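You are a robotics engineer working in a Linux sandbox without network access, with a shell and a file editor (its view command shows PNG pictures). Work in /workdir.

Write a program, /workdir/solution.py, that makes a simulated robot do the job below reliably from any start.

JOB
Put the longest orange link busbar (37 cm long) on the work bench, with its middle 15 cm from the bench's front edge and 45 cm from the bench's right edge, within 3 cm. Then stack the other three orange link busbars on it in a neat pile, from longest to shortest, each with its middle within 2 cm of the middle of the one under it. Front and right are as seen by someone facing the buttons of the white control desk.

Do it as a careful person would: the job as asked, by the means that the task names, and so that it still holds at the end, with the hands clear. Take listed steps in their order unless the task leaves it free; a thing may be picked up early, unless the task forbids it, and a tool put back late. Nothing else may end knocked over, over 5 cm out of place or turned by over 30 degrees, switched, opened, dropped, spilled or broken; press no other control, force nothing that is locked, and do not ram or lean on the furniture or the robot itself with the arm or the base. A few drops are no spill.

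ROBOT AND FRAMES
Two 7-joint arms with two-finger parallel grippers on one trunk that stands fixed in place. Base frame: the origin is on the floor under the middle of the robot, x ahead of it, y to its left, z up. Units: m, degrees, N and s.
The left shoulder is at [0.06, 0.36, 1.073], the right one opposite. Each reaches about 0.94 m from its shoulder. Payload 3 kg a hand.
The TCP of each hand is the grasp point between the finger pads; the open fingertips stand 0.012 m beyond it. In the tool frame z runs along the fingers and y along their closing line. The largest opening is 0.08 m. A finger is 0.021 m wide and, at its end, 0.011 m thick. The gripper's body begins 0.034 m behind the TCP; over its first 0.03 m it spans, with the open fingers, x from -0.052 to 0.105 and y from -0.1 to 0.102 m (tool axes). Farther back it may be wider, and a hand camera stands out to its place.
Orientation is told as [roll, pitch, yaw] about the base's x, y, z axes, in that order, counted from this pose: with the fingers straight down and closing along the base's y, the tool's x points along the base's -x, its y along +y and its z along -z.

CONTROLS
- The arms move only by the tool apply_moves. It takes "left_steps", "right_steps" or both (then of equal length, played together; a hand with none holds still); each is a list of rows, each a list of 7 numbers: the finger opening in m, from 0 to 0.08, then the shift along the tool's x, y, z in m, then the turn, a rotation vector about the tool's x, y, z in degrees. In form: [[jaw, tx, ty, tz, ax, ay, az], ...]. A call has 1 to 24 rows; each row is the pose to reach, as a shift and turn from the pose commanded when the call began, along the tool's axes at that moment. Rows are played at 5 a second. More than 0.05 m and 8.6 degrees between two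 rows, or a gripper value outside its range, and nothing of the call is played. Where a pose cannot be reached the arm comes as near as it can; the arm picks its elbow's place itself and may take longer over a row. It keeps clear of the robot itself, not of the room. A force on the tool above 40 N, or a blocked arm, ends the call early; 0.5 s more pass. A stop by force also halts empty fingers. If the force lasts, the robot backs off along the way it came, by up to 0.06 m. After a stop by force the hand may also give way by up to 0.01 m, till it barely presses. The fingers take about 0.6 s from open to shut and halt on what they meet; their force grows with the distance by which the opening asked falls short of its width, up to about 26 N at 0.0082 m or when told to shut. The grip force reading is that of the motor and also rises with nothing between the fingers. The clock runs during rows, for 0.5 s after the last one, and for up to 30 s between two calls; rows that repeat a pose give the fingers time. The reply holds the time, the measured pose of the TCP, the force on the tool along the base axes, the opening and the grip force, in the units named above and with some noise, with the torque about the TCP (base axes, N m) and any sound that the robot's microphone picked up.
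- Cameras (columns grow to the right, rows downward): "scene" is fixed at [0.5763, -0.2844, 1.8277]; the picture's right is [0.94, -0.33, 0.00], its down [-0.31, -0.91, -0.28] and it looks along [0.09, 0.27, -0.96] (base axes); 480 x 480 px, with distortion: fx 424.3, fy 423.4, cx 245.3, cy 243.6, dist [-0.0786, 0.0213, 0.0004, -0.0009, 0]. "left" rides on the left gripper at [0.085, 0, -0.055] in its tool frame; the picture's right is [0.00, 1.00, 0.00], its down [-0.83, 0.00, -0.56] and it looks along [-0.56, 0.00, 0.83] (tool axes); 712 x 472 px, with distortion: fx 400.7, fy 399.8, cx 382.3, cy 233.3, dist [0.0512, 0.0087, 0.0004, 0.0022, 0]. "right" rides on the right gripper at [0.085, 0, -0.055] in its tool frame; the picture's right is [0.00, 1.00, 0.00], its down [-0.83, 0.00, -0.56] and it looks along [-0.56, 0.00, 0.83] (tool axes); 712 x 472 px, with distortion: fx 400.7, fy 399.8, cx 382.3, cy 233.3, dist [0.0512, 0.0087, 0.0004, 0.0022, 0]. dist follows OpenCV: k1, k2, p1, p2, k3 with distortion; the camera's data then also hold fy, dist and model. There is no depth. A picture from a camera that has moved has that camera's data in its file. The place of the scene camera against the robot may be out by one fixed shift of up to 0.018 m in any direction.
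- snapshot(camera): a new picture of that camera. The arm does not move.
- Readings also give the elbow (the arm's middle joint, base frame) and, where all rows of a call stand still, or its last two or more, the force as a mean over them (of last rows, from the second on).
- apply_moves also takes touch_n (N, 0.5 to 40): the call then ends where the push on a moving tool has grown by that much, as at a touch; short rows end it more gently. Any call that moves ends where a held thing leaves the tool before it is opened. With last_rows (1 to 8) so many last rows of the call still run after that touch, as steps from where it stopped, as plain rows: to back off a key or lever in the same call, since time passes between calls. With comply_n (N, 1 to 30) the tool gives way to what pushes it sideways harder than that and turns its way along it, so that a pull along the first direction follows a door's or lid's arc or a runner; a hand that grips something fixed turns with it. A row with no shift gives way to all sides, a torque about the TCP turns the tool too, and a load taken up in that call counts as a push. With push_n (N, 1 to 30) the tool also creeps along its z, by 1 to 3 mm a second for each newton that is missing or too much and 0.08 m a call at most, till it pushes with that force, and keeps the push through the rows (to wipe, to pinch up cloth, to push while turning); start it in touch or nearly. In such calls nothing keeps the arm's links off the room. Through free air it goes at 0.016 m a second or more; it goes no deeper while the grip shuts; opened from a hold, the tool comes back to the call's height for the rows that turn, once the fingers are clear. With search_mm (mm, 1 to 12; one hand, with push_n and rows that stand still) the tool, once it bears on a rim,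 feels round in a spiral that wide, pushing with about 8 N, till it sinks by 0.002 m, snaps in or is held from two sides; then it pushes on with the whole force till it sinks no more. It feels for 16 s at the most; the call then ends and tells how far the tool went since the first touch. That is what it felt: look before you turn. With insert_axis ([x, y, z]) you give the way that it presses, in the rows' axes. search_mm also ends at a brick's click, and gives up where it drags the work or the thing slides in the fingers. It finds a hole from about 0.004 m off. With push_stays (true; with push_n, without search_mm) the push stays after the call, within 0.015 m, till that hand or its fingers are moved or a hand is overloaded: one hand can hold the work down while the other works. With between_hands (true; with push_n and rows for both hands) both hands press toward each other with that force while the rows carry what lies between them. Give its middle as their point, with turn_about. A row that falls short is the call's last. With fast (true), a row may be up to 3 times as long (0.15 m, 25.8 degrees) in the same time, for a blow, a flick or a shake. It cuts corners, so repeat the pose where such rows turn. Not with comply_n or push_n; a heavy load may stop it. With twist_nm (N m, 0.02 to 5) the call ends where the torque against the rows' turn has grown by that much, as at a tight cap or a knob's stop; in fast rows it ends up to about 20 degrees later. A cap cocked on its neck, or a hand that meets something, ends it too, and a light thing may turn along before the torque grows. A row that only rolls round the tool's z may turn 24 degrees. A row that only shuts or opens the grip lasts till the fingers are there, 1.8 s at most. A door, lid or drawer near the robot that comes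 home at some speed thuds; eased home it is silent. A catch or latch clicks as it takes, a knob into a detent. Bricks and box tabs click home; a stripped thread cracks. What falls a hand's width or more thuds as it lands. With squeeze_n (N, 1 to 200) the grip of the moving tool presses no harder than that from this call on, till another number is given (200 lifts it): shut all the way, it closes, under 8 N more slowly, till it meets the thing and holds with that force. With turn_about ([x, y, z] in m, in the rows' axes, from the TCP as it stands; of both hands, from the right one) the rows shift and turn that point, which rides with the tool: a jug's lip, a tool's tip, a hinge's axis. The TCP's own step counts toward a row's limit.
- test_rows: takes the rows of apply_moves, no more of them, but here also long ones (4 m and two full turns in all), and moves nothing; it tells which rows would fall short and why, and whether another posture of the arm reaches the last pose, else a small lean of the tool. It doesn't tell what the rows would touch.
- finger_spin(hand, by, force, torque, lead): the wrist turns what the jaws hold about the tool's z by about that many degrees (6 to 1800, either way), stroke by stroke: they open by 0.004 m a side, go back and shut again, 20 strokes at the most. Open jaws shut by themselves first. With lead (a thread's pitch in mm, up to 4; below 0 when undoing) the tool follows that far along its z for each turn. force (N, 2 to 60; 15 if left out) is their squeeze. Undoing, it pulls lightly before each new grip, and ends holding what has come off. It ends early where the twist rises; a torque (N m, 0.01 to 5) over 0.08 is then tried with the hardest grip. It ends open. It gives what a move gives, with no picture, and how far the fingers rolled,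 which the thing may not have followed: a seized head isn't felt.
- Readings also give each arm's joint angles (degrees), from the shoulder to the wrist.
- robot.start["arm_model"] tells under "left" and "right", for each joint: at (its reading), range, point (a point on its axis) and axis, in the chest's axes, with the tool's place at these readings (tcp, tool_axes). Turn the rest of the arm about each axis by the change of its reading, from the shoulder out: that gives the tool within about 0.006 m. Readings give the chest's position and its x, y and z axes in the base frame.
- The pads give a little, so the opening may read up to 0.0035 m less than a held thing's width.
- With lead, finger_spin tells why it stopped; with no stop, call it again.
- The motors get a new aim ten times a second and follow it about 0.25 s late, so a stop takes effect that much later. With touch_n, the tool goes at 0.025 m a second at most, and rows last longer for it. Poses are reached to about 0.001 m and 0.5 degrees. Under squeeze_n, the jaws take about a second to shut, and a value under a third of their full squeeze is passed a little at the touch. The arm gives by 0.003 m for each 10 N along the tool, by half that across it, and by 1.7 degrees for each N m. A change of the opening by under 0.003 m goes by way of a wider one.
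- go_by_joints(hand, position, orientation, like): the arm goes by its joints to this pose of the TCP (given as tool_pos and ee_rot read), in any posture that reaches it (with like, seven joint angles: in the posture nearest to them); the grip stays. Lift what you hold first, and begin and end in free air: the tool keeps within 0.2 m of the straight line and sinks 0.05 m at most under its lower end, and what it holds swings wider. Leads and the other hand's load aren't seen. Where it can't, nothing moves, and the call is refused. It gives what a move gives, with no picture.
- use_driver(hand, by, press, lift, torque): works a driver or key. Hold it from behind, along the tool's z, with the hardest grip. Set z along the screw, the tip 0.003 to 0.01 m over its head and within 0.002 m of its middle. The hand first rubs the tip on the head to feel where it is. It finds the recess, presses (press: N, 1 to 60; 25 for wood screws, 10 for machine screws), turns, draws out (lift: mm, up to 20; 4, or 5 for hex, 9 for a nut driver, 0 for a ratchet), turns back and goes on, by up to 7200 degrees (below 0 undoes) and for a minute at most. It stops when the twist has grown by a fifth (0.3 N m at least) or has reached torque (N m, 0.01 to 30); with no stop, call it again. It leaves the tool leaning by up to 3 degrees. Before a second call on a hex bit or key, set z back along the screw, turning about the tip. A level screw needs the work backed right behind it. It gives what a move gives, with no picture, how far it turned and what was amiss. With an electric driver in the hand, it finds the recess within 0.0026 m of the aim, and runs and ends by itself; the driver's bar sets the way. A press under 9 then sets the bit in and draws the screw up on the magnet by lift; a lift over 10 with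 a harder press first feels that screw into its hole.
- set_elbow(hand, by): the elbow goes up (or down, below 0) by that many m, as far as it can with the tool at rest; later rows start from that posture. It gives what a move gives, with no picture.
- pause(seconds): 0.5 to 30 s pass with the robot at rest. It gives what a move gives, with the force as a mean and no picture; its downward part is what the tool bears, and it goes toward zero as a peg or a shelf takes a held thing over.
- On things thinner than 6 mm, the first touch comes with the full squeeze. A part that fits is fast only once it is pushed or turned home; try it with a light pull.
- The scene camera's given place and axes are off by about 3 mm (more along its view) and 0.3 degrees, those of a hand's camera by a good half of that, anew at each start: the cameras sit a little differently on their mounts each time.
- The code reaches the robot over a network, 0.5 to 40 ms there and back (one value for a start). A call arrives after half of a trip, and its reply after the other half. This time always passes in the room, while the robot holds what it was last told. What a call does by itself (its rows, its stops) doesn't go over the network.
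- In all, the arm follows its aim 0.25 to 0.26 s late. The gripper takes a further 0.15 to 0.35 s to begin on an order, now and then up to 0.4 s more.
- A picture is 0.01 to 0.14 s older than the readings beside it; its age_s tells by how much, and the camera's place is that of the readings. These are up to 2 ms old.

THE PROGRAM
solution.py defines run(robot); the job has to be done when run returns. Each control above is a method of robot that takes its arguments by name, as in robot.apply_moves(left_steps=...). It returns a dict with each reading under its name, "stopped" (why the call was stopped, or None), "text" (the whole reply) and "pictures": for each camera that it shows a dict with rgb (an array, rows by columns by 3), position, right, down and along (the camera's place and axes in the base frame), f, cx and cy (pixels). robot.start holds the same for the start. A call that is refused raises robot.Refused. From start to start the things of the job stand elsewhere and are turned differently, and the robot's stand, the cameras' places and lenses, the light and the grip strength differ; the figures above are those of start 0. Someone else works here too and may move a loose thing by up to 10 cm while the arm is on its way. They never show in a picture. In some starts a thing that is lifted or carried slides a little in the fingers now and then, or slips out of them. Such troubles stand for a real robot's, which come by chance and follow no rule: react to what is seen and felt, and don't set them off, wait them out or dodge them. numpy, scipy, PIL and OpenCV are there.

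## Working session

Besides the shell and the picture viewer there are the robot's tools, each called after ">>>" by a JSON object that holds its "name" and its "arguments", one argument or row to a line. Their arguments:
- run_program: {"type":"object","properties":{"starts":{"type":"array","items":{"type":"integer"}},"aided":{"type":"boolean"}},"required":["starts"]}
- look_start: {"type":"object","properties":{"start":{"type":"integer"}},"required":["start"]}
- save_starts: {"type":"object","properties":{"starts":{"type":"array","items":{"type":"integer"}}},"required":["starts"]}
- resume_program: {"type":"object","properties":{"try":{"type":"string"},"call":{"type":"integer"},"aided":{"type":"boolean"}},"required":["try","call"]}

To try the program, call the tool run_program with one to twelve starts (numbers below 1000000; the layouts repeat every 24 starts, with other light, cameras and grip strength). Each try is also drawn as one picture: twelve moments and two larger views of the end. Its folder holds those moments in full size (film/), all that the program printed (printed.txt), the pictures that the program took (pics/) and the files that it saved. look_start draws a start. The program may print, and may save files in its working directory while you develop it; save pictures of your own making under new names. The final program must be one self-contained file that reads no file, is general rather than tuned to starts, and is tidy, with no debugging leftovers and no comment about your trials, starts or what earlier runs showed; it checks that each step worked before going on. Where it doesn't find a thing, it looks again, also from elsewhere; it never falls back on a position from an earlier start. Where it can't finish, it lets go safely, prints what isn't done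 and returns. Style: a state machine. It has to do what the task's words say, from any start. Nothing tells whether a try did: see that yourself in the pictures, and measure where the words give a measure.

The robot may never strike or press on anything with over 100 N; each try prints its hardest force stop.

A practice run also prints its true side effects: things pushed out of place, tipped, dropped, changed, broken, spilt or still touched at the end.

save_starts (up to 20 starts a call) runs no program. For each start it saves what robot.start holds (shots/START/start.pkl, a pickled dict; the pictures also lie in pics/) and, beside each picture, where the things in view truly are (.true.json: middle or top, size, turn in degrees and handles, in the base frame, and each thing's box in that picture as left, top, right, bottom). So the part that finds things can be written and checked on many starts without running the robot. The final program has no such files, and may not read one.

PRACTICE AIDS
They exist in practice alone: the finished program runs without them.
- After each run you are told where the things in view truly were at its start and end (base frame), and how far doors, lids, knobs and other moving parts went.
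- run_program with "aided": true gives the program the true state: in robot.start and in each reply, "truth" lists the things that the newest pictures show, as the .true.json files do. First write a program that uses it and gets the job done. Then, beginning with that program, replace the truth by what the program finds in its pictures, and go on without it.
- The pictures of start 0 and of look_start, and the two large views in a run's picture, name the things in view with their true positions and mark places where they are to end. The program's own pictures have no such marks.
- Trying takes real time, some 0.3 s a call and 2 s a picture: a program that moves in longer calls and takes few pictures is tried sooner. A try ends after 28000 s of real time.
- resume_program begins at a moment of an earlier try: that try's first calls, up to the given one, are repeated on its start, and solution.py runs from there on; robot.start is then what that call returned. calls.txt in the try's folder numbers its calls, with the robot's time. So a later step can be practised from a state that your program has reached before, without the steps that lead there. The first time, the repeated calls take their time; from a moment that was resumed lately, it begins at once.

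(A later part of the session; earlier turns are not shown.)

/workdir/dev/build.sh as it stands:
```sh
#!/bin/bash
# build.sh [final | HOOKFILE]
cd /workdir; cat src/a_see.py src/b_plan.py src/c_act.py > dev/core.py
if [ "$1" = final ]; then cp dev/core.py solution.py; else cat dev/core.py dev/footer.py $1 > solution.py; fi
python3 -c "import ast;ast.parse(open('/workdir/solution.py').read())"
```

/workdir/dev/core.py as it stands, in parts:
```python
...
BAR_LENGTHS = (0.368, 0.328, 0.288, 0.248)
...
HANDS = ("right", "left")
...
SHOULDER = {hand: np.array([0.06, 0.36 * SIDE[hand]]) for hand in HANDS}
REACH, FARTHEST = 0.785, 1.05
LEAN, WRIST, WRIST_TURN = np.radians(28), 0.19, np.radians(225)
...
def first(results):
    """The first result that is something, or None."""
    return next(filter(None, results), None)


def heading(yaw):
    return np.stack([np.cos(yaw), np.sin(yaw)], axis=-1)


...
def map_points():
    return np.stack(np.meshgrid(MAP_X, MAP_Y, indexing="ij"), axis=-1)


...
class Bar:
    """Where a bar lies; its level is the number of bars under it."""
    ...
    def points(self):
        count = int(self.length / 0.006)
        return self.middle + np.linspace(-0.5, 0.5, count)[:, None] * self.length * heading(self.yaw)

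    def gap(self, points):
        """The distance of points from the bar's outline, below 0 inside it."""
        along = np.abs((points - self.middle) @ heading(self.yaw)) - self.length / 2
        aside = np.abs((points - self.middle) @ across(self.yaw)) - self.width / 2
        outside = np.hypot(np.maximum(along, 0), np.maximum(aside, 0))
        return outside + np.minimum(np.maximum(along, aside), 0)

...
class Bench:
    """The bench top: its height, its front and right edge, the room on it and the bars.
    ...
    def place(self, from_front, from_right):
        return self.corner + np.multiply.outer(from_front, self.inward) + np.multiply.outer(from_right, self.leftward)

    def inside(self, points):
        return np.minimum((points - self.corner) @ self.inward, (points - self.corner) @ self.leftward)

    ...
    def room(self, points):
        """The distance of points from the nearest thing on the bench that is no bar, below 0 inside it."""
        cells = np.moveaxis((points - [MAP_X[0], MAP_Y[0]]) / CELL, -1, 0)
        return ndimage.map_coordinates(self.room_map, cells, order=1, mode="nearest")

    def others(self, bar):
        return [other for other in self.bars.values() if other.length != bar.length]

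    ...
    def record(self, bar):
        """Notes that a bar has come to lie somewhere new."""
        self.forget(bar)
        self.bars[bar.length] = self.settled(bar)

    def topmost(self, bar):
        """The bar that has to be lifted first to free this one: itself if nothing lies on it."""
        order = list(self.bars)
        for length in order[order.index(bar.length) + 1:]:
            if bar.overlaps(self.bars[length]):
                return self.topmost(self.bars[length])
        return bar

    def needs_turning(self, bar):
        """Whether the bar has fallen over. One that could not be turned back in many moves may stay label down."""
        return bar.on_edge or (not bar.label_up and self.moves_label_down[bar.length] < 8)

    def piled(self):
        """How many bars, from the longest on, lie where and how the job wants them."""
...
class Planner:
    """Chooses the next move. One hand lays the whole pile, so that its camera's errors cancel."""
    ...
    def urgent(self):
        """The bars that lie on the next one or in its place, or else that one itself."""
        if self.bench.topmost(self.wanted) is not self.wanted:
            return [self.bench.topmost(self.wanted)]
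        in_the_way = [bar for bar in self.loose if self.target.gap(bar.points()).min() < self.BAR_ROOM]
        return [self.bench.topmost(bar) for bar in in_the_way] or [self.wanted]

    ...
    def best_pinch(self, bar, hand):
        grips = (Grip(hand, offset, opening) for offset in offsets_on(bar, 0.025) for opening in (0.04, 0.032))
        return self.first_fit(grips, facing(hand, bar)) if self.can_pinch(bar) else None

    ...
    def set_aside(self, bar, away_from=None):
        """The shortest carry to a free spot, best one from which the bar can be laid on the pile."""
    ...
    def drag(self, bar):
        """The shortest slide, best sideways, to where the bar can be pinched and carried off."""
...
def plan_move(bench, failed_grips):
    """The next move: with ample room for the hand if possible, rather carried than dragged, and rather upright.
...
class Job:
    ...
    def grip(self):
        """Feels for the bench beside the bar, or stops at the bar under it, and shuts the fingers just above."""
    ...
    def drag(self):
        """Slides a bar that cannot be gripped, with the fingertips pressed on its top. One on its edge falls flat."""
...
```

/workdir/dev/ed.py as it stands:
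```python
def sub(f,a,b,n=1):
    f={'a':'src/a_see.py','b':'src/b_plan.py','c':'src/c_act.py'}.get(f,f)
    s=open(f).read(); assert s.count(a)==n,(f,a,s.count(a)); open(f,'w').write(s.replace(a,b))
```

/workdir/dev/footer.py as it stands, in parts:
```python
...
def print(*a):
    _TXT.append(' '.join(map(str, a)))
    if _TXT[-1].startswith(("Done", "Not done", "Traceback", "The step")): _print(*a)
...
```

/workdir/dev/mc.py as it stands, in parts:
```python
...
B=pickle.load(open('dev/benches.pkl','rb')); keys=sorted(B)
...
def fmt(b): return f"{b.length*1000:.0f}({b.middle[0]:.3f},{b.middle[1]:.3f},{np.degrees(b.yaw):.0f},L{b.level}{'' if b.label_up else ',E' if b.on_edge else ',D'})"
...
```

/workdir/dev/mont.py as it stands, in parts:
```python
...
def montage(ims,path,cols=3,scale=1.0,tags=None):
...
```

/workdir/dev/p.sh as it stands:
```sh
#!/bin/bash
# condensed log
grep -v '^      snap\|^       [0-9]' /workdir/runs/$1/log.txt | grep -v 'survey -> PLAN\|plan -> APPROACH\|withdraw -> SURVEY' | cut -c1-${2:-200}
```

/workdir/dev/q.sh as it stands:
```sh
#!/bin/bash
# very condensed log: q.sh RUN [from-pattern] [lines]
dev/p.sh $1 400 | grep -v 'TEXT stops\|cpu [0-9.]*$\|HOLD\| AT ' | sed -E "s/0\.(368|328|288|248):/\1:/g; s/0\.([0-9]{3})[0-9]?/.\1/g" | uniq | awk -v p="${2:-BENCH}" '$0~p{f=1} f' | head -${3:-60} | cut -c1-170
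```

View /workdir/runs/023_start31/film.png

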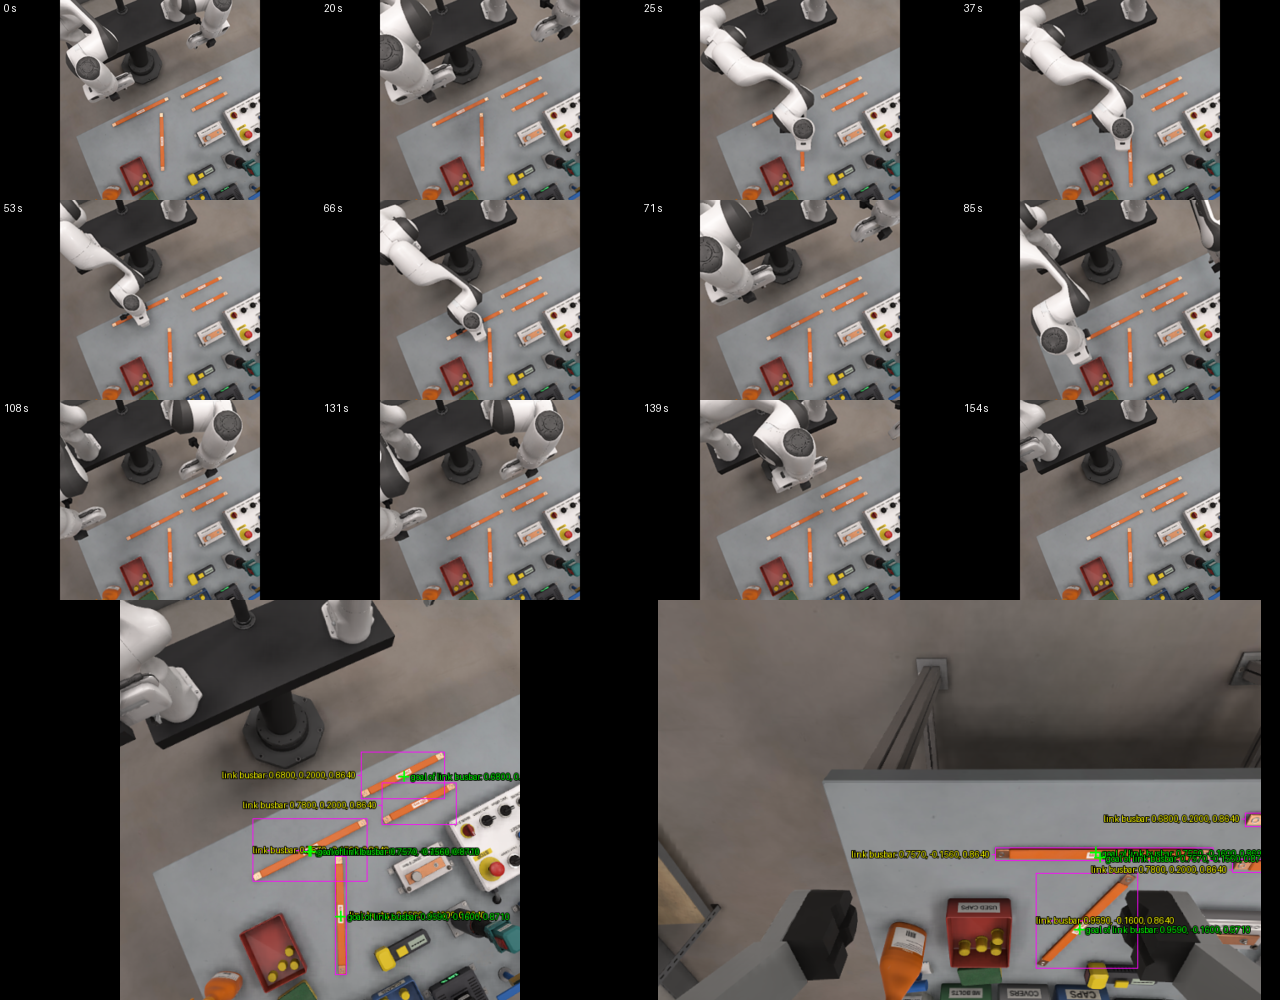

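```bash
cd /workdir; ls runs/023_start31 runs/023_start31/pics | head -80; cat runs/023_start31/calls.txt | cut -c1-100 | tail -50; cat dev/mc.py dev/mcv.py dev/data.py
```

```text
runs/023_start31:
calls.txt
film
film.png
pics
printed.txt
solution.py

runs/023_start31/pics:
000_left.json
000_left.png
000_right.json
000_right.png
000_scene.json
000_scene.png
002_right.json
002_right.png
003_left.json
003_left.png
006_right.json
006_right.png
007_left.json
007_left.png
010_right.json
010_right.png
011_left.json
011_left.png
014_right.json
014_right.png
024_right.json
024_right.png
025_left.json
025_left.png
028_right.json
028_right.png
030_right.json
030_right.png
036_right.json
036_right.png
040_right.json
040_right.png
044_right.json
044_right.png
048_right.json
048_right.png
049_left.json
049_left.png
052_right.json
052_right.png
053_left.json
053_left.png
056_right.json
056_right.png
057_left.json
057_left.png
060_right.json
060_right.png
061_left.json
061_left.png
063_right.json
063_right.png
064_left.json
064_left.png
067_right.json
067_right.png
068_left.json
068_left.png
071_right.json
071_right.png
072_left.json
072_left.png
074_right.json
074_right.png
075_left.json
075_left.png
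078_right.json
078_right.png
079_left.json
079_left.png
082_right.json
18 40.3 s apply_moves
19 40.3 s snapshot
20 40.4 s snapshot
21 45.7 s apply_moves
22 45.7 s snapshot
23 47.5 s apply_moves
24 47.6 s snapshot
25 53.0 s apply_moves
26 53.9 s apply_moves
27 56.0 s apply_moves
28 57.3 s apply_moves
29 57.4 s snapshot
30 59.5 s apply_moves
31 60.4 s apply_moves
32 60.5 s snapshot
33 63.5 s apply_moves
34 65.8 s apply_moves
35 65.8 s snapshot
36 68.0 s apply_moves
37 71.5 s apply_moves
38 71.5 s snapshot
39 71.7 s snapshot
40 79.7 s apply_moves
41 79.7 s snapshot
42 79.9 s snapshot
43 84.8 s apply_moves
44 84.8 s snapshot
45 85.0 s snapshot
46 97.4 s apply_moves
47 97.5 s snapshot
48 97.6 s snapshot
49 102.4 s apply_moves
50 102.4 s snapshot
51 102.5 s snapshot
52 108.2 s apply_moves
53 108.2 s snapshot
54 108.3 s snapshot
55 119.0 s apply_moves
56 119.0 s snapshot
57 119.2 s snapshot
58 123.9 s apply_moves
59 123.9 s snapshot
60 124.0 s snapshot
61 131.1 s apply_moves
62 131.1 s snapshot
63 131.3 s snapshot
64 138.6 s apply_moves
65 138.6 s snapshot
66 138.7 s snapshot
67 154.2 s apply_moves
# mc.py first last : planner Monte Carlo
import sys,time,pickle;sys.path[:0]=['dev']
from core import *
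B=pickle.load(open('dev/benches.pkl','rb')); keys=sorted(B)
TM=[]
def fmt(b): return f"{b.length*1000:.0f}({b.middle[0]:.3f},{b.middle[1]:.3f},{np.degrees(b.yaw):.0f},L{b.level}{'' if b.label_up else ',E' if b.on_edge else ',D'})"
def trial(seed):
    rng=np.random.default_rng(seed); i=keys[seed%len(keys)]; d=B[i]
    b=Bench(.86,(d['corner'],d['leftward']),(d['corner'],None)); b.corner=d['corner']; b.goal=replace(b.goal,middle=b.place(.15,.45)); b.room_map=d['room']
    for x in d['bars']: b.record(Bar(**x))
    log=[f'layout {i} goal {fmt(b.goal)} '+' '.join(map(fmt,b.bars.values()))]; pslip=rng.choice([0,.3]); ndist=rng.integers(1,3); drags=0
    when=set(rng.choice(6,ndist,replace=False))
    for n in range(40):
        if b.piled()==4: return 'ok',n,drags,log
        t=time.time(); m=plan_move(b,[]); TM.append(time.time()-t)
        if not m: return 'NONE',n,drags,log
        b.moves_label_down[m.bar.length]+=not m.bar.label_up
        log.append(f"{m.grip.hand[0]}{m.grip.offset:+.2f}"+'LEAN'*bool(m.grip.lean)+f'DRAG{np.degrees(m.grip.turn):.0f}'*m.grip.presses+'TURN'*m.turns_over+' '+fmt(m.bar)+'->'+fmt(m.end))
        if n in when and m.bar.level==0:
            for _ in range(100):
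                x=replace(m.bar,middle=m.bar.middle+rng.uniform(.04,.1)*heading(rng.uniform(0,7)))
                if b.inside(x.points()).min()>.012 and b.room(x.points()).min()>.008 and all(o.gap(x.points()).min()>.012 for o in b.others(x)):
                    b.record(x); log.append('  disturbed '+fmt(x)); break
            continue
        drags+=m.grip.presses
        if m.turns_over: b.record(replace(m.bar,label_up=True)); continue
        if not m.grip.presses and rng.random()<pslip:
            ms,ys=sweep([m.bar,*m.route,m.end]); k=rng.integers(len(ms)); x=replace(m.bar,middle=ms[k]+rng.normal(0,.003,2),yaw=ys[k]+rng.normal(0,.02),level=0)
            if b.settled(x).level==0 and any(o.gap(x.points()).min()<.011 for o in b.others(x)):
                o=min(b.others(x),key=lambda o:o.gap(x.points()).min())
                if abs(half_turn(o.yaw-x.yaw))<.1:
                    s=np.sign((x.middle-o.middle)@across(o.yaw))*across(o.yaw)
                    while o.gap(x.points()).min()<.012: x=replace(x,middle=x.middle+.002*s)
                    x=replace(x,middle=x.middle+rng.uniform(0,.02)*s,label_up=rng.random()<.5)
            if b.settled(x).level and any(o.level>=b.settled(x).level and o.gap(x.points()).min()<.011 for o in b.others(x)): continue
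            b.record(x); log.append('  slipped '+fmt(b.bars[x.length])); continue
        b.record(replace(m.end,label_up=m.bar.label_up,middle=m.end.middle+rng.normal(0,.001,2)))
    return 'LOOP',n,drags,log
if __name__=='__main__':
    if len(sys.argv)==2:
        r=trial(int(sys.argv[1])); print(r[:3]); print(*r[3][:30],sep='\n'); sys.exit()
    R=[]
    for seed in range(int(sys.argv[1]),int(sys.argv[2])):
        r=trial(seed); R.append(r)
        if r[0]!='ok' or r[1]>17: print(seed,r[:3],flush=True)
    print('max time',max(TM),'lean',np.mean([any('LEAN' in l for l in r[3]) for r in R]),'n',len(R),'mean moves',np.mean([r[1] for r in R]),'with drags',np.mean([r[2]>0 for r in R]))
# show end states of failing trials
import sys;sys.path[:0]=['dev']
import mc,core; from core import *; from mont import montage
last={}
def spy(b,f):
    last['b']=b; return core.plan_move(b,f)
mc.plan_move=spy; ims=[];tags=[]
for s in map(int,sys.argv[1:]):
    r=mc.trial(s); b=last['b']; P=map_points(); im=np.dstack([(b.room_map<0)*120]*3).astype('u1'); im[b.inside(P)<0]=(0,0,70)
    im[np.abs(b.goal.gap(P))<.002]=(0,200,200)
    for x in b.bars.values(): im[x.gap(P)<0]=(255,0,0) if x.length==BAR_LENGTHS[min(b.piled(),3)] else (255,160,0)
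    for h in HANDS: im[np.abs(np.linalg.norm(P-SHOULDER[h],axis=-1)-REACH)<.002]=(0,255,0)
    ims.append(im[70:220,130:430][::-1,::-1]); tags.append(f'{s} {r[0]}')
montage(ims,'dev/m.png',4,1,tags)
import pickle,glob,json,re,numpy as np
from scipy.spatial.transform import Rotation as Rot
R0=np.diag([-1.,1,-1])
FRONT={};RIGHT={};BARS={}
for i in range(24):
    th=[t for c in('scene','left','right') for t in json.load(open(f'/workdir/shots/{i}/pics/000_{c}.true.json'))['things']]
    BARS[i]={t['size'][0]:t for t in th if t['name']=='link busbar'}
    m=[t for t in th if t['name']=='main switch']; m=m[0]['centre'] if m else [.915,.266]
    FRONT[i]=m[0]-.31; RIGHT[i]=m[1]-.876
def starts():
    for i in range(24):
        s=pickle.load(open(f'/workdir/shots/{i}/start.pkl','rb'))
        for h in('right','left'):
            yield dict(start=i,tag='start',hand=h,pic=s['pictures'][h],pose=(np.array(s[h+'_tool_pos']),R0),jaw=.08,truth=list(BARS[i].values()))
def logs(pat):
    for f in sorted(glob.glob(f'/workdir/runs/{pat}/log.pkl'),key=lambda f:(f.split('_start')[0],int(re.search(r'start(\d+)',f).group(1)))):
        yield int(re.search(r'start(\d+)',f).group(1)),pickle.load(open(f,'rb'))
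import cv2
def load(run):
    l=pickle.load(open(glob.glob(f'/workdir/runs/{run}/log.pkl')[0],'rb'))
    for e in l:
        if e['pic']['rgb'].ndim<3: e['pic']['rgb']=cv2.imdecode(e['pic']['rgb'],cv2.IMREAD_COLOR)
    return l
```

```bash
cd /workdir && dev/build.sh
```

```text
(no output)
```

>>> {"name": "run_program", "arguments": {
  "starts": [31],
  "aided": true
}}

```text
start 31: the program ran to its end; ended at 337 s after 187 calls; force stops 0; side effects: none; picture: runs/024_start31/film.png
truly, at the start (base frame, m): link busbar middle [0.65, -0.2, 0.864], turned -90.0 degrees; bench front strip top [0.745, 0.59, 0.86], turned -90.0 degrees; link busbar middle [0.86, -0.163, 0.864], turned 155.0 degrees; link busbar middle [0.68, 0.2, 0.864], turned -90.0 degrees; link busbar middle [0.78, 0.2, 0.864], turned -90.0 degrees; main switch middle [0.915, 0.266, 0.927], turned to 90.0 degrees (shut 0.0, open 90.0); mode switch middle [0.915, 0.331, 0.927], turned to 0.0 degrees (shut 0.0, open 90.0)
truly, at the end (base frame, m): link busbar middle [0.756, -0.158, 0.864], turned -90.0 degrees; bench front strip top [0.745, 0.59, 0.86], turned -90.0 degrees; link busbar middle [0.757, -0.156, 0.872], turned 90.0 degrees; link busbar middle [0.757, -0.156, 0.88], turned -90.0 degrees; link busbar middle [0.757, -0.156, 0.888], turned -90.0 degrees
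truly, parts that move: main switch turns from 0 (shut) to 90 (open) degrees: 90 at the start, 90 to 90 on the way, 90 at the end; mode switch turns from 0 (shut) to 90 (open) degrees: 0 at the start, 0 to 0 on the way, 0 at the end; scanner button slides from 0 (shut) to 3 (open) mm: -0 at the start, -0 to -0 on the way, -0 at the end; degreaser bottle trigger turns from 0 (shut) to 20 (open) degrees: -0 at the start, -0 to -0 on the way, -0 at the end; vacuum switch turns from 0 (shut) to 90 (open) degrees: 0 at the start, 0 to 0 on the way, 0 at the end; swing across button slides from 0 (shut) to 4 (open) mm: -0 at the start, -0 to -0 on the way, -0 at the end; emergency stop button slides from 0 (shut) to 8 (open) mm: 0 at the start, 0 to 0 on the way, 0 at the end; reset button slides from 0 (shut) to 4 (open) mm: -0 at the start, -0 to -0 on the way, -0 at the end
Done: the four busbars are piled at the spot, from longest to shortest.
```

```bash
cd /workdir && dev/q.sh 024_start31 BENCH 50; cat runs/023_start31/pics/002_right.json; cat runs/023_start31/calls.txt | head -20
```

```text
   BENCH 0.86 [ .605 -.608] 368:(.756,-.158,89.9,L0)
   BARS 368:(.646,-.198,89.8,L0) 328:(.862,-.157,154.6,L0) 288:(.681,.202,90.0,L0) 248:(.780,.202,89.9,L0) piled 0
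   MOVE right 0.06 0.06 DRAG-90  328:(.862,-.157,154.6,L0) -> 328:(.853,-.175,154.6,L0) => 328:(.853,-.175,154.6,L0)
   TRUTH moved .328 ([0.86, -.163, .864], 155.0, 0) -> ([.853, -.178, .864], 156.0, 0) snap 7
   BARS 368:(.646,-.198,89.8,L0) 288:(.681,.202,90.0,L0) 248:(.780,.202,89.9,L0) 328:(.854,-.170,155.9,L0) piled 0
   MOVE right 0.05 0.06 DRAG-90  328:(.854,-.170,155.9,L0) -> 328:(.846,-.189,155.9,L0) => 328:(.846,-.189,155.9,L0)
   TRUTH moved .328 ([.853, -.178, .864], 156.0, 0) -> ([.849, -.185, .864], 157.0, 0) snap 10
   BARS 368:(.646,-.198,89.8,L0) 288:(.681,.202,90.0,L0) 248:(.780,.202,89.9,L0) 328:(.851,-.177,156.6,L0) piled 0
   MOVE right 0.04 0.04   328:(.851,-.177,156.6,L0) -> 328:(.731,-.092,156.6,L0) 328:(.816,-.198,89.9,L0) => 328:(.816,-.198,89.9,L0)
   BARS 368:(.646,-.198,89.8,L0) 288:(.681,.202,90.0,L0) 248:(.780,.202,89.9,L0) 328:(.817,-.199,89.9,L0) piled 0
   MOVE right 0.0 0.04   368:(.646,-.198,89.8,L0) -> 368:(.756,-.158,89.9,L0) => 368:(.756,-.158,89.9,L0)
   BARS 288:(.681,.202,90.0,L0) 248:(.780,.202,89.9,L0) 328:(.817,-.199,89.9,L0) 368:(.755,-.158,89.7,L0) piled 1
   MOVE right 0.0 0.04   328:(.817,-.199,89.9,L0) -> 328:(.815,-.158,89.7,L1) => 328:(.755,-.158,89.7,L1)
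   BARS 288:(.681,.202,90.0,L0) 248:(.780,.202,89.9,L0) 368:(.755,-.158,89.7,L0) 328:(.756,-.157,89.7,L1) piled 2
   MOVE left 0.0 0.04   288:(.681,.202,-90.0,L0) -> 288:(.677,.061,-90.1,L0) => 288:(.677,.061,-90.1,L0)
   BARS 248:(.780,.202,89.9,L0) 368:(.755,-.158,89.7,L0) 328:(.756,-.157,89.7,L1) 288:(.677,.062,-90.0,L0) piled 2
   MOVE right 0.0 0.04   288:(.677,.062,90.0,L0) -> 288:(.696,-.157,89.7,L2) => 288:(.756,-.157,89.7,L2)
The bar slipped out of the fingers.
   TRUTH moved .288 ([.677, .059, .878], -90.0, 1) -> ([.682, -.004, .864], -89.0, 0) snap 44
   BARS 248:(.780,.202,89.9,L0) 368:(.755,-.158,89.7,L0) 328:(.756,-.157,89.7,L1) 288:(.678,-.003,91.1,L0) piled 2
   MOVE right 0.0 0.04   288:(.678,-.003,91.1,L0) -> 288:(.696,-.157,89.7,L2) => 288:(.756,-.157,89.7,L2)
   BARS 248:(.780,.202,89.9,L0) 368:(.755,-.158,89.7,L0) 328:(.756,-.157,89.7,L1) 288:(.757,-.157,90.0,L2) piled 3
   MOVE left 0.05 0.04   248:(.780,.202,-90.1,L0) -> 248:(.687,.061,-90.1,L0) => 248:(.687,.061,-90.1,L0)
   BARS 368:(.755,-.158,89.7,L0) 328:(.756,-.157,89.7,L1) 288:(.757,-.157,90.0,L2) 248:(.688,.061,-90.4,L0) piled 3
   MOVE right 0.0 0.04   248:(.688,.061,89.6,L0) -> 248:(.697,-.157,90.0,L3) => 248:(.757,-.157,90.0,L3)
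   BARS 368:(.755,-.158,89.7,L0) 328:(.756,-.157,89.7,L1) 288:(.757,-.157,90.0,L2) 248:(.757,-.157,90.2,L3) piled 4
Done: the four busbars are piled at the spot, from longest to shortest.
{"position": [0.3634, -0.4961, 1.3562], "right": [0.0016, 1.0, 0.0008], "down": [0.8269, -0.0017, 0.5624], "along": [0.5624, -0.0003, -0.8269], "f": 400.7, "cx": 382.3, "cy": 233.3, "fy": 399.8, "dist": [0.0512, 0.0087, 0.0004, 0.0022, 0], "model": "radial", "age_s": 0.046}1 2.7 s apply_moves
2 2.7 s snapshot
3 2.8 s snapshot
4 5.1 s apply_moves
5 5.1 s snapshot
6 5.2 s snapshot
7 19.8 s apply_moves
8 19.8 s snapshot
9 19.9 s snapshot
10 25.5 s apply_moves
11 25.5 s snapshot
12 27.1 s apply_moves
13 32.2 s apply_moves
14 33.5 s apply_moves
15 34.4 s apply_moves
16 35.5 s apply_moves
17 37.4 s apply_moves
18 40.3 s apply_moves
19 40.3 s snapshot
20 40.4 s snapshot
```

```bash
cd /workdir && nproc; cat dev/mc.sh dev/mk_benches.py; cat > dev/mx.py <<'E'
# mx.py part parts [dists]: every layout, one shove at every move, in 16 directions
import sys,time,pickle,copy as cp;sys.path[:0]=['dev']
from core import *
from mc import B,keys,fmt
TM=[]
def fresh(i):
    d=B[i]; b=Bench(.86,(d['corner'],d['leftward']),(d['corner'],None)); b.corner=d['corner']; b.goal=replace(b.goal,middle=b.place(.15,.45)); b.room_map=d['room']
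    for x in d['bars']: b.record(Bar(**x))
    return b
def clone(b):
    c=cp.copy(b); c.bars=dict(b.bars); c.moves_label_down=b.moves_label_down.copy(); return c
def tell(m): return f"{m.grip.hand[0]}{m.grip.offset:+.2f}"+'LEAN'*bool(m.grip.lean)+f'DRAG{np.degrees(m.grip.turn):.0f}'*m.grip.presses+'TURN'*m.turns_over+' '+fmt(m.bar)+'->'+fmt(m.end)
def play(b,log,states=None):
    for n in range(30):
        if b.piled()==4: return 'ok'
        t=time.time(); m=plan_move(b,[]); TM.append(time.time()-t)
        if not m: return 'NONE'
        if states is not None: states.append((clone(b),m))
        log.append(tell(m)); b.record(replace(m.end,label_up=True))
    return 'LOOP'
def shoved(s,m,k,d):
    x=replace(m.bar,middle=m.bar.middle+d*heading(k*np.pi/8))
    if m.bar.level==0 and s.inside(x.points()).min()>.012 and s.room(x.points()).min()>.008 and all(o.gap(x.points()).min()>.012 for o in s.others(x)):
        b=clone(s); b.record(x); return b
def case(i,n,k,d):
    S=[]; play(fresh(i),[],S); return shoved(*S[n],k,d)
if __name__=='__main__':
    part,parts=map(int,sys.argv[1:3]); D=list(map(float,sys.argv[3:])) or [.1]; N=bad=lean=drag=moves=0
    for i in keys[part::parts]:
        S=[]; log=[]; r=play(fresh(i),log,S)
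        if r!='ok' or any('DRAG' in l for l in log): print('base',i,r,len(log),sum('DRAG' in l for l in log),'drags',flush=True)
        for n,(s,m) in enumerate(S):
            for k in range(16):
                for d in D:
                    b=shoved(s,m,k,d)
                    if not b: continue
                    x=b.bars[m.bar.length]; log=[]; r=play(b,log); N+=1; lean+=any('LEAN' in l for l in log); drag+=any('DRAG' in l for l in log); moves+=len(log)+n-len(S)
                    if r!='ok': bad+=1; print(r,f'{i},{n},{k},{d}',fmt(x),'after',len(log),flush=True)
    print('SUM',N,bad,lean,drag,moves,round(max(TM),1))
E
cat > dev/mx.sh <<'E'
#!/bin/bash
cd /workdir; P=$(nproc); for p in $(seq 0 $((P-1))); do OMP_NUM_THREADS=1 OPENBLAS_NUM_THREADS=1 python3 dev/mx.py $p $P "$@" > /tmp/mx_$p.txt 2>&1 & done; wait
cat /tmp/mx_*.txt | grep -v SUM | sort -V | head -${H:-60}; cat /tmp/mx_*.txt | awk '/SUM/{n+=$2;b+=$3;l+=$4;d+=$5;m+=$6;if($7>t)t=$7} END{print "cases",n,"bad",b,"lean",l,"drag",d,"extra moves",m/n,"max time",t}'
E
chmod +x dev/mx.sh; time dev/mx.sh 0.1
```

```text
2
export OMP_NUM_THREADS=1; a=$1; n=$2; (timeout 560 python3 dev/mc.py $a $((a+n)) > /tmp/mc0.txt & timeout 560 python3 dev/mc.py $((a+n)) $((a+2*n)) > /tmp/mc1.txt; wait); cat /tmp/mc0.txt /tmp/mc1.txt | tr '\n' ';'
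import sys,time;sys.path[:0]=['dev']
from data import *
from core import *
out={}
for pat in ('005_*','007_*','013_*','014_*','015_*'):
  for f in glob.glob(f'runs/{pat}/log.pkl'):
    i=int(re.search(r'start(\d+)',f).group(1))
    if i in out: continue
    l=load(f.split('/')[1])
    if not pat.startswith('005'): l=l[:6]
    vs=[View(e['pic'],*e['pose'],e['jaw']) for e in l]
    bars=list(find_bars(vs,.86).values()); b=Bench(.86,*bench_edges(vs,.86,bars))
    for x in bars: b.record(x)
    b.update_room(vs); out[i]=dict(corner=b.corner,leftward=b.leftward,room=b.room_map,bars=[vars(x) for x in bars]); print(i,len(bars),end='; ')
pickle.dump(out,open('dev/benches.pkl','wb'))
NONE 0,0,0,0.1 328(0.937,-0.150,133,L0) after 1
NONE 0,0,1,0.1 328(0.930,-0.111,133,L0) after 2
NONE 5,5,2,0.1 248(0.799,0.271,-90,L0) after 0
NONE 7,0,0,0.1 328(0.958,-0.163,155,L0) after 1
NONE 7,5,2,0.1 248(0.847,0.269,-90,L0) after 0
NONE 11,0,0,0.1 328(0.946,-0.150,54,L0) after 1
NONE 11,0,1,0.1 328(0.939,-0.112,54,L0) after 1
NONE 11,0,14,0.1 328(0.917,-0.221,54,L0) after 1
NONE 11,0,15,0.1 328(0.939,-0.189,54,L0) after 1
NONE 12,0,3,0.1 328(0.838,-0.139,100,L0) after 2
NONE 17,4,2,0.1 248(0.798,0.218,-90,L0) after 0
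NONE 19,0,0,0.1 328(0.942,-0.140,129,L0) after 2
NONE 19,0,1,0.1 328(0.934,-0.102,129,L0) after 2
NONE 20,5,2,0.1 248(0.848,0.271,-90,L0) after 0
NONE 21,3,2,0.1 248(0.795,0.221,-90,L0) after 0
base 0 ok 8 1 drags
base 23 ok 6 1 drags
cases 1075 bad 15 lean 37 drag 209 extra moves 0.197209 max time 8.9
real	8m19.876s
user	15m56.611s
sys	0m14.801s
```

```bash
cd /workdir && cat > dev/mxv.py <<'E'
# mxv.py i,n,k,d ...: show the shoved state and the end state
import sys;sys.path[:0]=['dev']
from mx import *; from mont import montage
def draw(b):
    P=map_points(); im=np.dstack([(b.room_map<0)*120]*3).astype('u1'); im[b.inside(P)<0]=(0,0,70)
    im[np.abs(b.goal.gap(P))<.002]=(0,200,200)
    for x in b.bars.values(): im[x.gap(P)<0]=(255,0,0) if x.length==BAR_LENGTHS[min(b.piled(),3)] else (255,160,0)
    for h in HANDS: im[np.abs(np.linalg.norm(P-SHOULDER[h],axis=-1)-REACH)<.002]=(0,255,0)
    return im[70:235,150:430][::-1,::-1]
def parse(a):
    i,n,k,d=a.split(','); return int(i),int(n),int(k),float(d)
if __name__=='__main__':
    ims=[];tags=[]
    for a in sys.argv[1:]:
        b=case(*parse(a)); log=[]; r=play(b,log); print(a,r,*log[:8],sep='\n   '); ims.append(draw(b)); tags.append(f'{a} {r}')
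    montage(ims,'dev/m.png',3,1.5,tags)
E
python3 dev/mxv.py 0,0,0,.1 0,0,1,.1 5,5,2,.1 7,0,0,.1 7,5,2,.1 11,0,0,.1 11,0,14,.1 12,0,3,.1 17,4,2,.1 19,0,0,.1 20,5,2,.1 21,3,2,.1
```

```text
0,0,0,.1
   NONE
   r+0.00 368(0.655,-0.246,90,L0)->368(0.758,-0.160,90,L0)
0,0,1,.1
   NONE
   r+0.00 368(0.655,-0.246,90,L0)->368(0.758,-0.160,90,L0)
   l+0.00DRAG90 248(0.792,0.217,-90,L0)->248(0.762,0.217,-90,L0)
5,5,2,.1
   NONE
7,0,0,.1
   NONE
   r+0.00 368(0.650,-0.201,90,L0)->368(0.756,-0.166,90,L0)
7,5,2,.1
   NONE
11,0,0,.1
   NONE
   r+0.00 368(0.648,-0.235,90,L0)->368(0.756,-0.162,90,L0)
11,0,14,.1
   NONE
   r+0.00 368(0.648,-0.235,90,L0)->368(0.756,-0.162,90,L0)
12,0,3,.1
   NONE
   r+0.00 368(0.661,-0.187,90,L0)->368(0.757,-0.163,90,L0)
   l+0.01 248(0.779,0.199,-90,L0)->248(0.667,-0.083,-90,L0)
17,4,2,.1
   NONE
19,0,0,.1
   NONE
   r+0.00 368(0.644,-0.175,90,L0)->368(0.756,-0.164,90,L0)
   l+0.00 248(0.788,0.173,-88,L0)->248(0.686,-0.064,-90,L0)
20,5,2,.1
   NONE
21,3,2,.1
   NONE
```

View /workdir/dev/m.png

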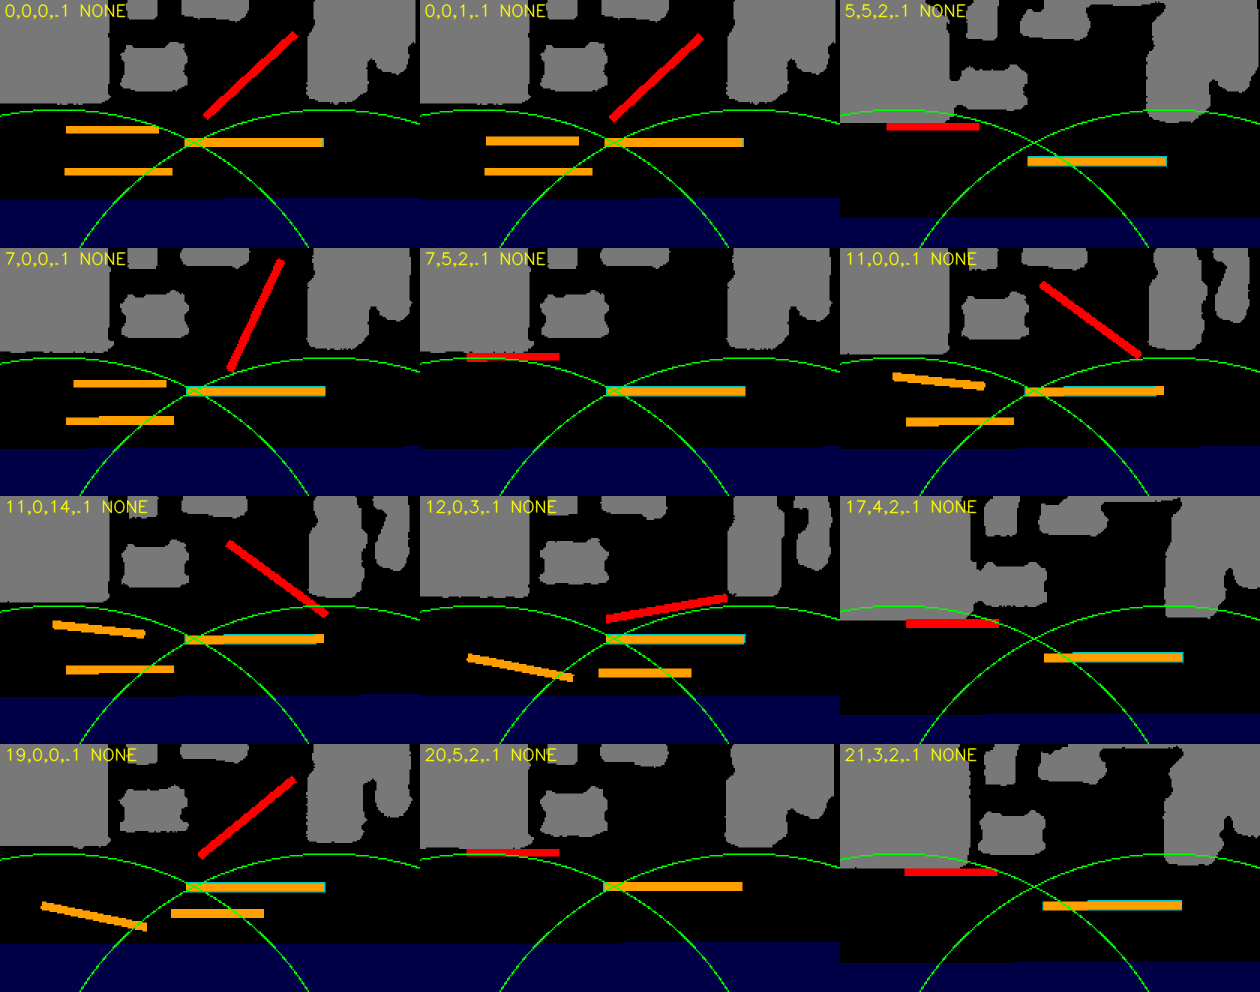

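```bash
cd /workdir && python3 - <<'E'
import sys; sys.path.insert(0,'dev')
from ed import sub
sub('b', '''    def by_carrying(self):
        bars = self.urgent()
        advance = self.turn_over if self.bench.needs_turning(self.wanted) else self.stack
        return (bars[0] is self.wanted and advance(self.wanted)) or first(map(self.set_aside, bars))

    def by_dragging(self):
        return first(map(self.drag, self.urgent()))

    def by_making_room(self):
        """A move that takes another bar away from one that cannot be moved."""
        stuck = self.urgent()[0]
        near = [self.bench.topmost(bar) for bar in [self.wanted, *self.loose]
                if bar is not stuck and stuck.gap(bar.points()).min() < 2.5 * self.BAR_ROOM]
        return first(self.set_aside(bar, away_from=stuck) for bar in near) or first(map(self.drag, near))
''', '''    def cut_off(self):
        """The bars that cannot be pinched and would best be dragged in by way of the pile's place."""
        bars = []
        for bar in [self.wanted, *self.loose]:
            alone = copy(self)
            alone.bench = copy(self.bench)
            alone.bench.bars = {bar.length: bar}
            move = not any(alone.best_pinch(bar, hand) for hand in HANDS) and alone.drag(bar)
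            if move and self.bench.goal.gap(move.end.points()).min() < self.BAR_ROOM:
                bars.append(self.bench.topmost(bar))
        return bars

    def by_carrying(self, bars):
        advance = self.turn_over if self.bench.needs_turning(self.wanted) else self.stack
        ready = bars[0] is self.wanted is self.urgent()[0]
        return (ready and advance(self.wanted)) or first(map(self.set_aside, bars))

    def by_dragging(self, bars):
        return first(map(self.drag, bars))

    def by_making_room(self, bars):
        """A move that takes another loose bar away from one that cannot be moved."""
        return self.clear_away([self.wanted, *self.loose], bars[0])

    def by_unpiling(self, bars):
        """A move that takes the pile's top bar away from one that cannot be moved."""
        return self.clear_away([self.bench.bars[length] for length in BAR_LENGTHS[:self.count]], bars[0])

    def clear_away(self, bars, stuck):
        near = [self.bench.topmost(bar) for bar in bars
                if bar is not stuck and stuck.gap(bar.points()).min() < 2.5 * self.BAR_ROOM]
        return first(self.set_aside(bar, away_from=stuck) for bar in near) or first(map(self.drag, near))
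''')
sub('b', '''    leaning = Planner(bench, failed_grips, 0.0, LEAN)
    ways = (ample.by_carrying, little.by_carrying, little.by_dragging, leaning.by_dragging,
            least.by_carrying, least.by_dragging, little.by_making_room)
    return first(way() for way in ways)
''', '''    leaning = Planner(bench, failed_grips, -0.008, LEAN)
    ways = (ample.by_carrying, little.by_carrying, little.by_dragging, leaning.by_dragging,
            least.by_carrying, least.by_dragging, little.by_making_room)
    cut_off = leaning.cut_off()
    rescue = cut_off and first(way(cut_off) for way in (*ways, little.by_unpiling))
    return rescue or first(way(little.urgent()) for way in ways)
''')
E
dev/build.sh; time python3 dev/mxv.py 0,0,0,.1 0,0,1,.1 5,5,2,.1 7,0,0,.1 7,5,2,.1 11,0,0,.1 11,0,14,.1 12,0,3,.1 17,4,2,.1 19,0,0,.1 20,5,2,.1 21,3,2,.1 | cut -c1-90
```

```text
0,0,0,.1
   ok
   r+0.07LEANDRAG60 328(0.937,-0.150,133,L0)->328(0.859,-0.167,133,L0)
   r+0.09 328(0.859,-0.167,133,L0)->328(0.818,-0.259,90,L0)
   r+0.00 368(0.655,-0.246,90,L0)->368(0.758,-0.160,90,L0)
   r+0.01 328(0.818,-0.259,90,L0)->328(0.758,-0.160,90,L1)
   l+0.00 288(0.680,0.201,-90,L0)->288(0.678,0.060,-90,L0)
   r+0.00 288(0.678,0.060,90,L0)->288(0.758,-0.160,90,L2)
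   l+0.00DRAG90 248(0.792,0.217,-90,L0)->248(0.762,0.217,-90,L0)
   l+0.03 248(0.762,0.217,-90,L0)->248(0.688,0.060,-90,L0)
0,0,1,.1
   ok
   r+0.08LEANDRAG60 328(0.930,-0.111,133,L0)->328(0.803,-0.140,133,L0)
   r+0.00 328(0.803,-0.140,133,L0)->328(0.818,-0.179,90,L0)
   r+0.00 368(0.655,-0.246,90,L0)->368(0.758,-0.160,90,L0)
   r+0.00 328(0.818,-0.179,90,L0)->328(0.758,-0.160,90,L1)
   l+0.00 288(0.680,0.201,-90,L0)->288(0.678,0.060,-90,L0)
   r+0.00 288(0.678,0.060,90,L0)->288(0.758,-0.160,90,L2)
   l+0.00DRAG90 248(0.792,0.217,-90,L0)->248(0.762,0.217,-90,L0)
   l+0.03 248(0.762,0.217,-90,L0)->248(0.688,0.060,-90,L0)
5,5,2,.1
   ok
   l+0.00LEANDRAG-90 248(0.799,0.271,-90,L0)->248(0.709,0.271,-90,L0)
   l+0.09 248(0.709,0.271,-90,L0)->248(0.627,0.133,-90,L0)
   r+0.00 248(0.627,0.133,90,L0)->248(0.708,-0.167,90,L3)
7,0,0,.1
   ok
   r+0.06LEANDRAG30 328(0.958,-0.163,155,L0)->328(0.868,-0.171,155,L0)
   r+0.06 328(0.868,-0.171,155,L0)->328(0.816,-0.226,90,L0)
   r+0.00 368(0.650,-0.201,90,L0)->368(0.756,-0.166,90,L0)
   r+0.00 328(0.816,-0.226,90,L0)->328(0.756,-0.166,90,L1)
   l+0.00 288(0.677,0.199,-90,L0)->288(0.675,0.074,-90,L0)
   r+0.00 288(0.675,0.074,90,L0)->288(0.756,-0.166,90,L2)
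   l+0.04 248(0.776,0.199,-90,L0)->248(0.685,0.054,-90,L0)
   r+0.00 248(0.685,0.054,90,L0)->248(0.756,-0.166,90,L3)
7,5,2,.1
   ok
   l+0.00LEANDRAG-90 248(0.847,0.269,-90,L0)->248(0.757,0.269,-90,L0)
   l+0.09 248(0.757,0.269,-90,L0)->248(0.675,0.074,-90,L0)
   r+0.00 248(0.675,0.074,90,L0)->248(0.756,-0.166,90,L3)
11,0,0,.1
   ok
   r-0.06LEANDRAG120 328(0.946,-0.150,54,L0)->328(0.877,-0.143,54,L0)
   r-0.08 328(0.877,-0.143,54,L0)->328(0.816,-0.181,90,L0)
   r+0.00 368(0.648,-0.235,90,L0)->368(0.756,-0.162,90,L0)
   r+0.00 328(0.816,-0.181,90,L0)->328(0.756,-0.162,90,L1)
   l+0.00 288(0.675,0.197,-90,L0)->288(0.674,0.078,-90,L0)
   r+0.00 288(0.674,0.078,90,L0)->288(0.756,-0.162,90,L2)
   l+0.07 248(0.782,0.255,-96,L0)->248(0.674,0.078,-90,L0)
   r+0.00 248(0.674,0.078,90,L0)->248(0.756,-0.162,90,L3)
11,0,14,.1
   ok
   r-0.04LEANDRAG90 328(0.917,-0.221,54,L0)->328(0.852,-0.174,54,L0)
   r-0.04 328(0.852,-0.174,54,L0)->328(0.826,-0.201,90,L0)
   r+0.00 368(0.648,-0.235,90,L0)->368(0.756,-0.162,90,L0)
   r+0.00 328(0.826,-0.201,90,L0)->328(0.756,-0.162,90,L1)
   l+0.00 288(0.675,0.197,-90,L0)->288(0.674,0.078,-90,L0)
   r+0.00 288(0.674,0.078,90,L0)->288(0.756,-0.162,90,L2)
   l+0.07 248(0.782,0.255,-96,L0)->248(0.674,0.078,-90,L0)
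   r+0.00 248(0.674,0.078,90,L0)->248(0.756,-0.162,90,L3)
12,0,3,.1
   ok
   r+0.00LEANDRAG90 328(0.838,-0.139,100,L0)->328(0.799,-0.146,100,L0)
   r+0.00 328(0.799,-0.146,100,L0)->328(0.817,-0.183,90,L0)
   r+0.00 368(0.661,-0.187,90,L0)->368(0.757,-0.163,90,L0)
   r+0.00 328(0.817,-0.183,90,L0)->328(0.757,-0.163,90,L1)
   l+0.00 288(0.680,0.250,-101,L0)->288(0.677,0.077,-90,L0)
   r+0.00 288(0.677,0.077,90,L0)->288(0.757,-0.163,90,L2)
   l+0.02 248(0.779,0.199,-90,L0)->248(0.687,0.057,-90,L0)
   r+0.00 248(0.687,0.057,90,L0)->248(0.757,-0.163,90,L3)
17,4,2,.1
   ok
   l+0.00LEANDRAG-90 248(0.798,0.218,-90,L0)->248(0.708,0.218,-90,L0)
   l+0.09 248(0.708,0.218,-90,L0)->248(0.636,0.128,-90,L0)
   r+0.00 248(0.636,0.128,90,L0)->248(0.707,-0.211,90,L3)
19,0,0,.1
   ok
   r+0.10LEANDRAG60 328(0.942,-0.140,129,L0)->328(0.823,-0.160,129,L0)
   r+0.01 328(0.823,-0.160,129,L0)->328(0.816,-0.204,90,L0)
   r+0.00 368(0.644,-0.175,90,L0)->368(0.756,-0.164,90,L0)
   r+0.00 328(0.816,-0.204,90,L0)->328(0.756,-0.164,90,L1)
   l+0.00 288(0.678,0.267,-102,L0)->288(0.676,0.076,-90,L0)
   r+0.00 288(0.676,0.076,90,L0)->288(0.756,-0.164,90,L2)
   l+0.00 248(0.788,0.173,-88,L0)->248(0.686,0.056,-90,L0)
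   r+0.00 248(0.686,0.056,90,L0)->248(0.756,-0.164,90,L3)
20,5,2,.1
   ok
   l+0.00LEANDRAG-90 248(0.848,0.271,-90,L0)->248(0.758,0.271,-90,L0)
   l+0.09 248(0.758,0.271,-90,L0)->248(0.678,0.064,-90,L0)
   r+0.00 248(0.678,0.064,90,L0)->248(0.758,-0.156,90,L3)
21,3,2,.1
   ok
   l+0.00LEANDRAG-90 248(0.795,0.221,-90,L0)->248(0.705,0.221,-90,L0)
   l+0.09 248(0.705,0.221,-90,L0)->248(0.636,0.130,-90,L0)
   r+0.00 248(0.636,0.130,90,L0)->248(0.707,-0.210,90,L3)
real	1m21.717s
user	1m21.315s
sys	0m0.463s
```

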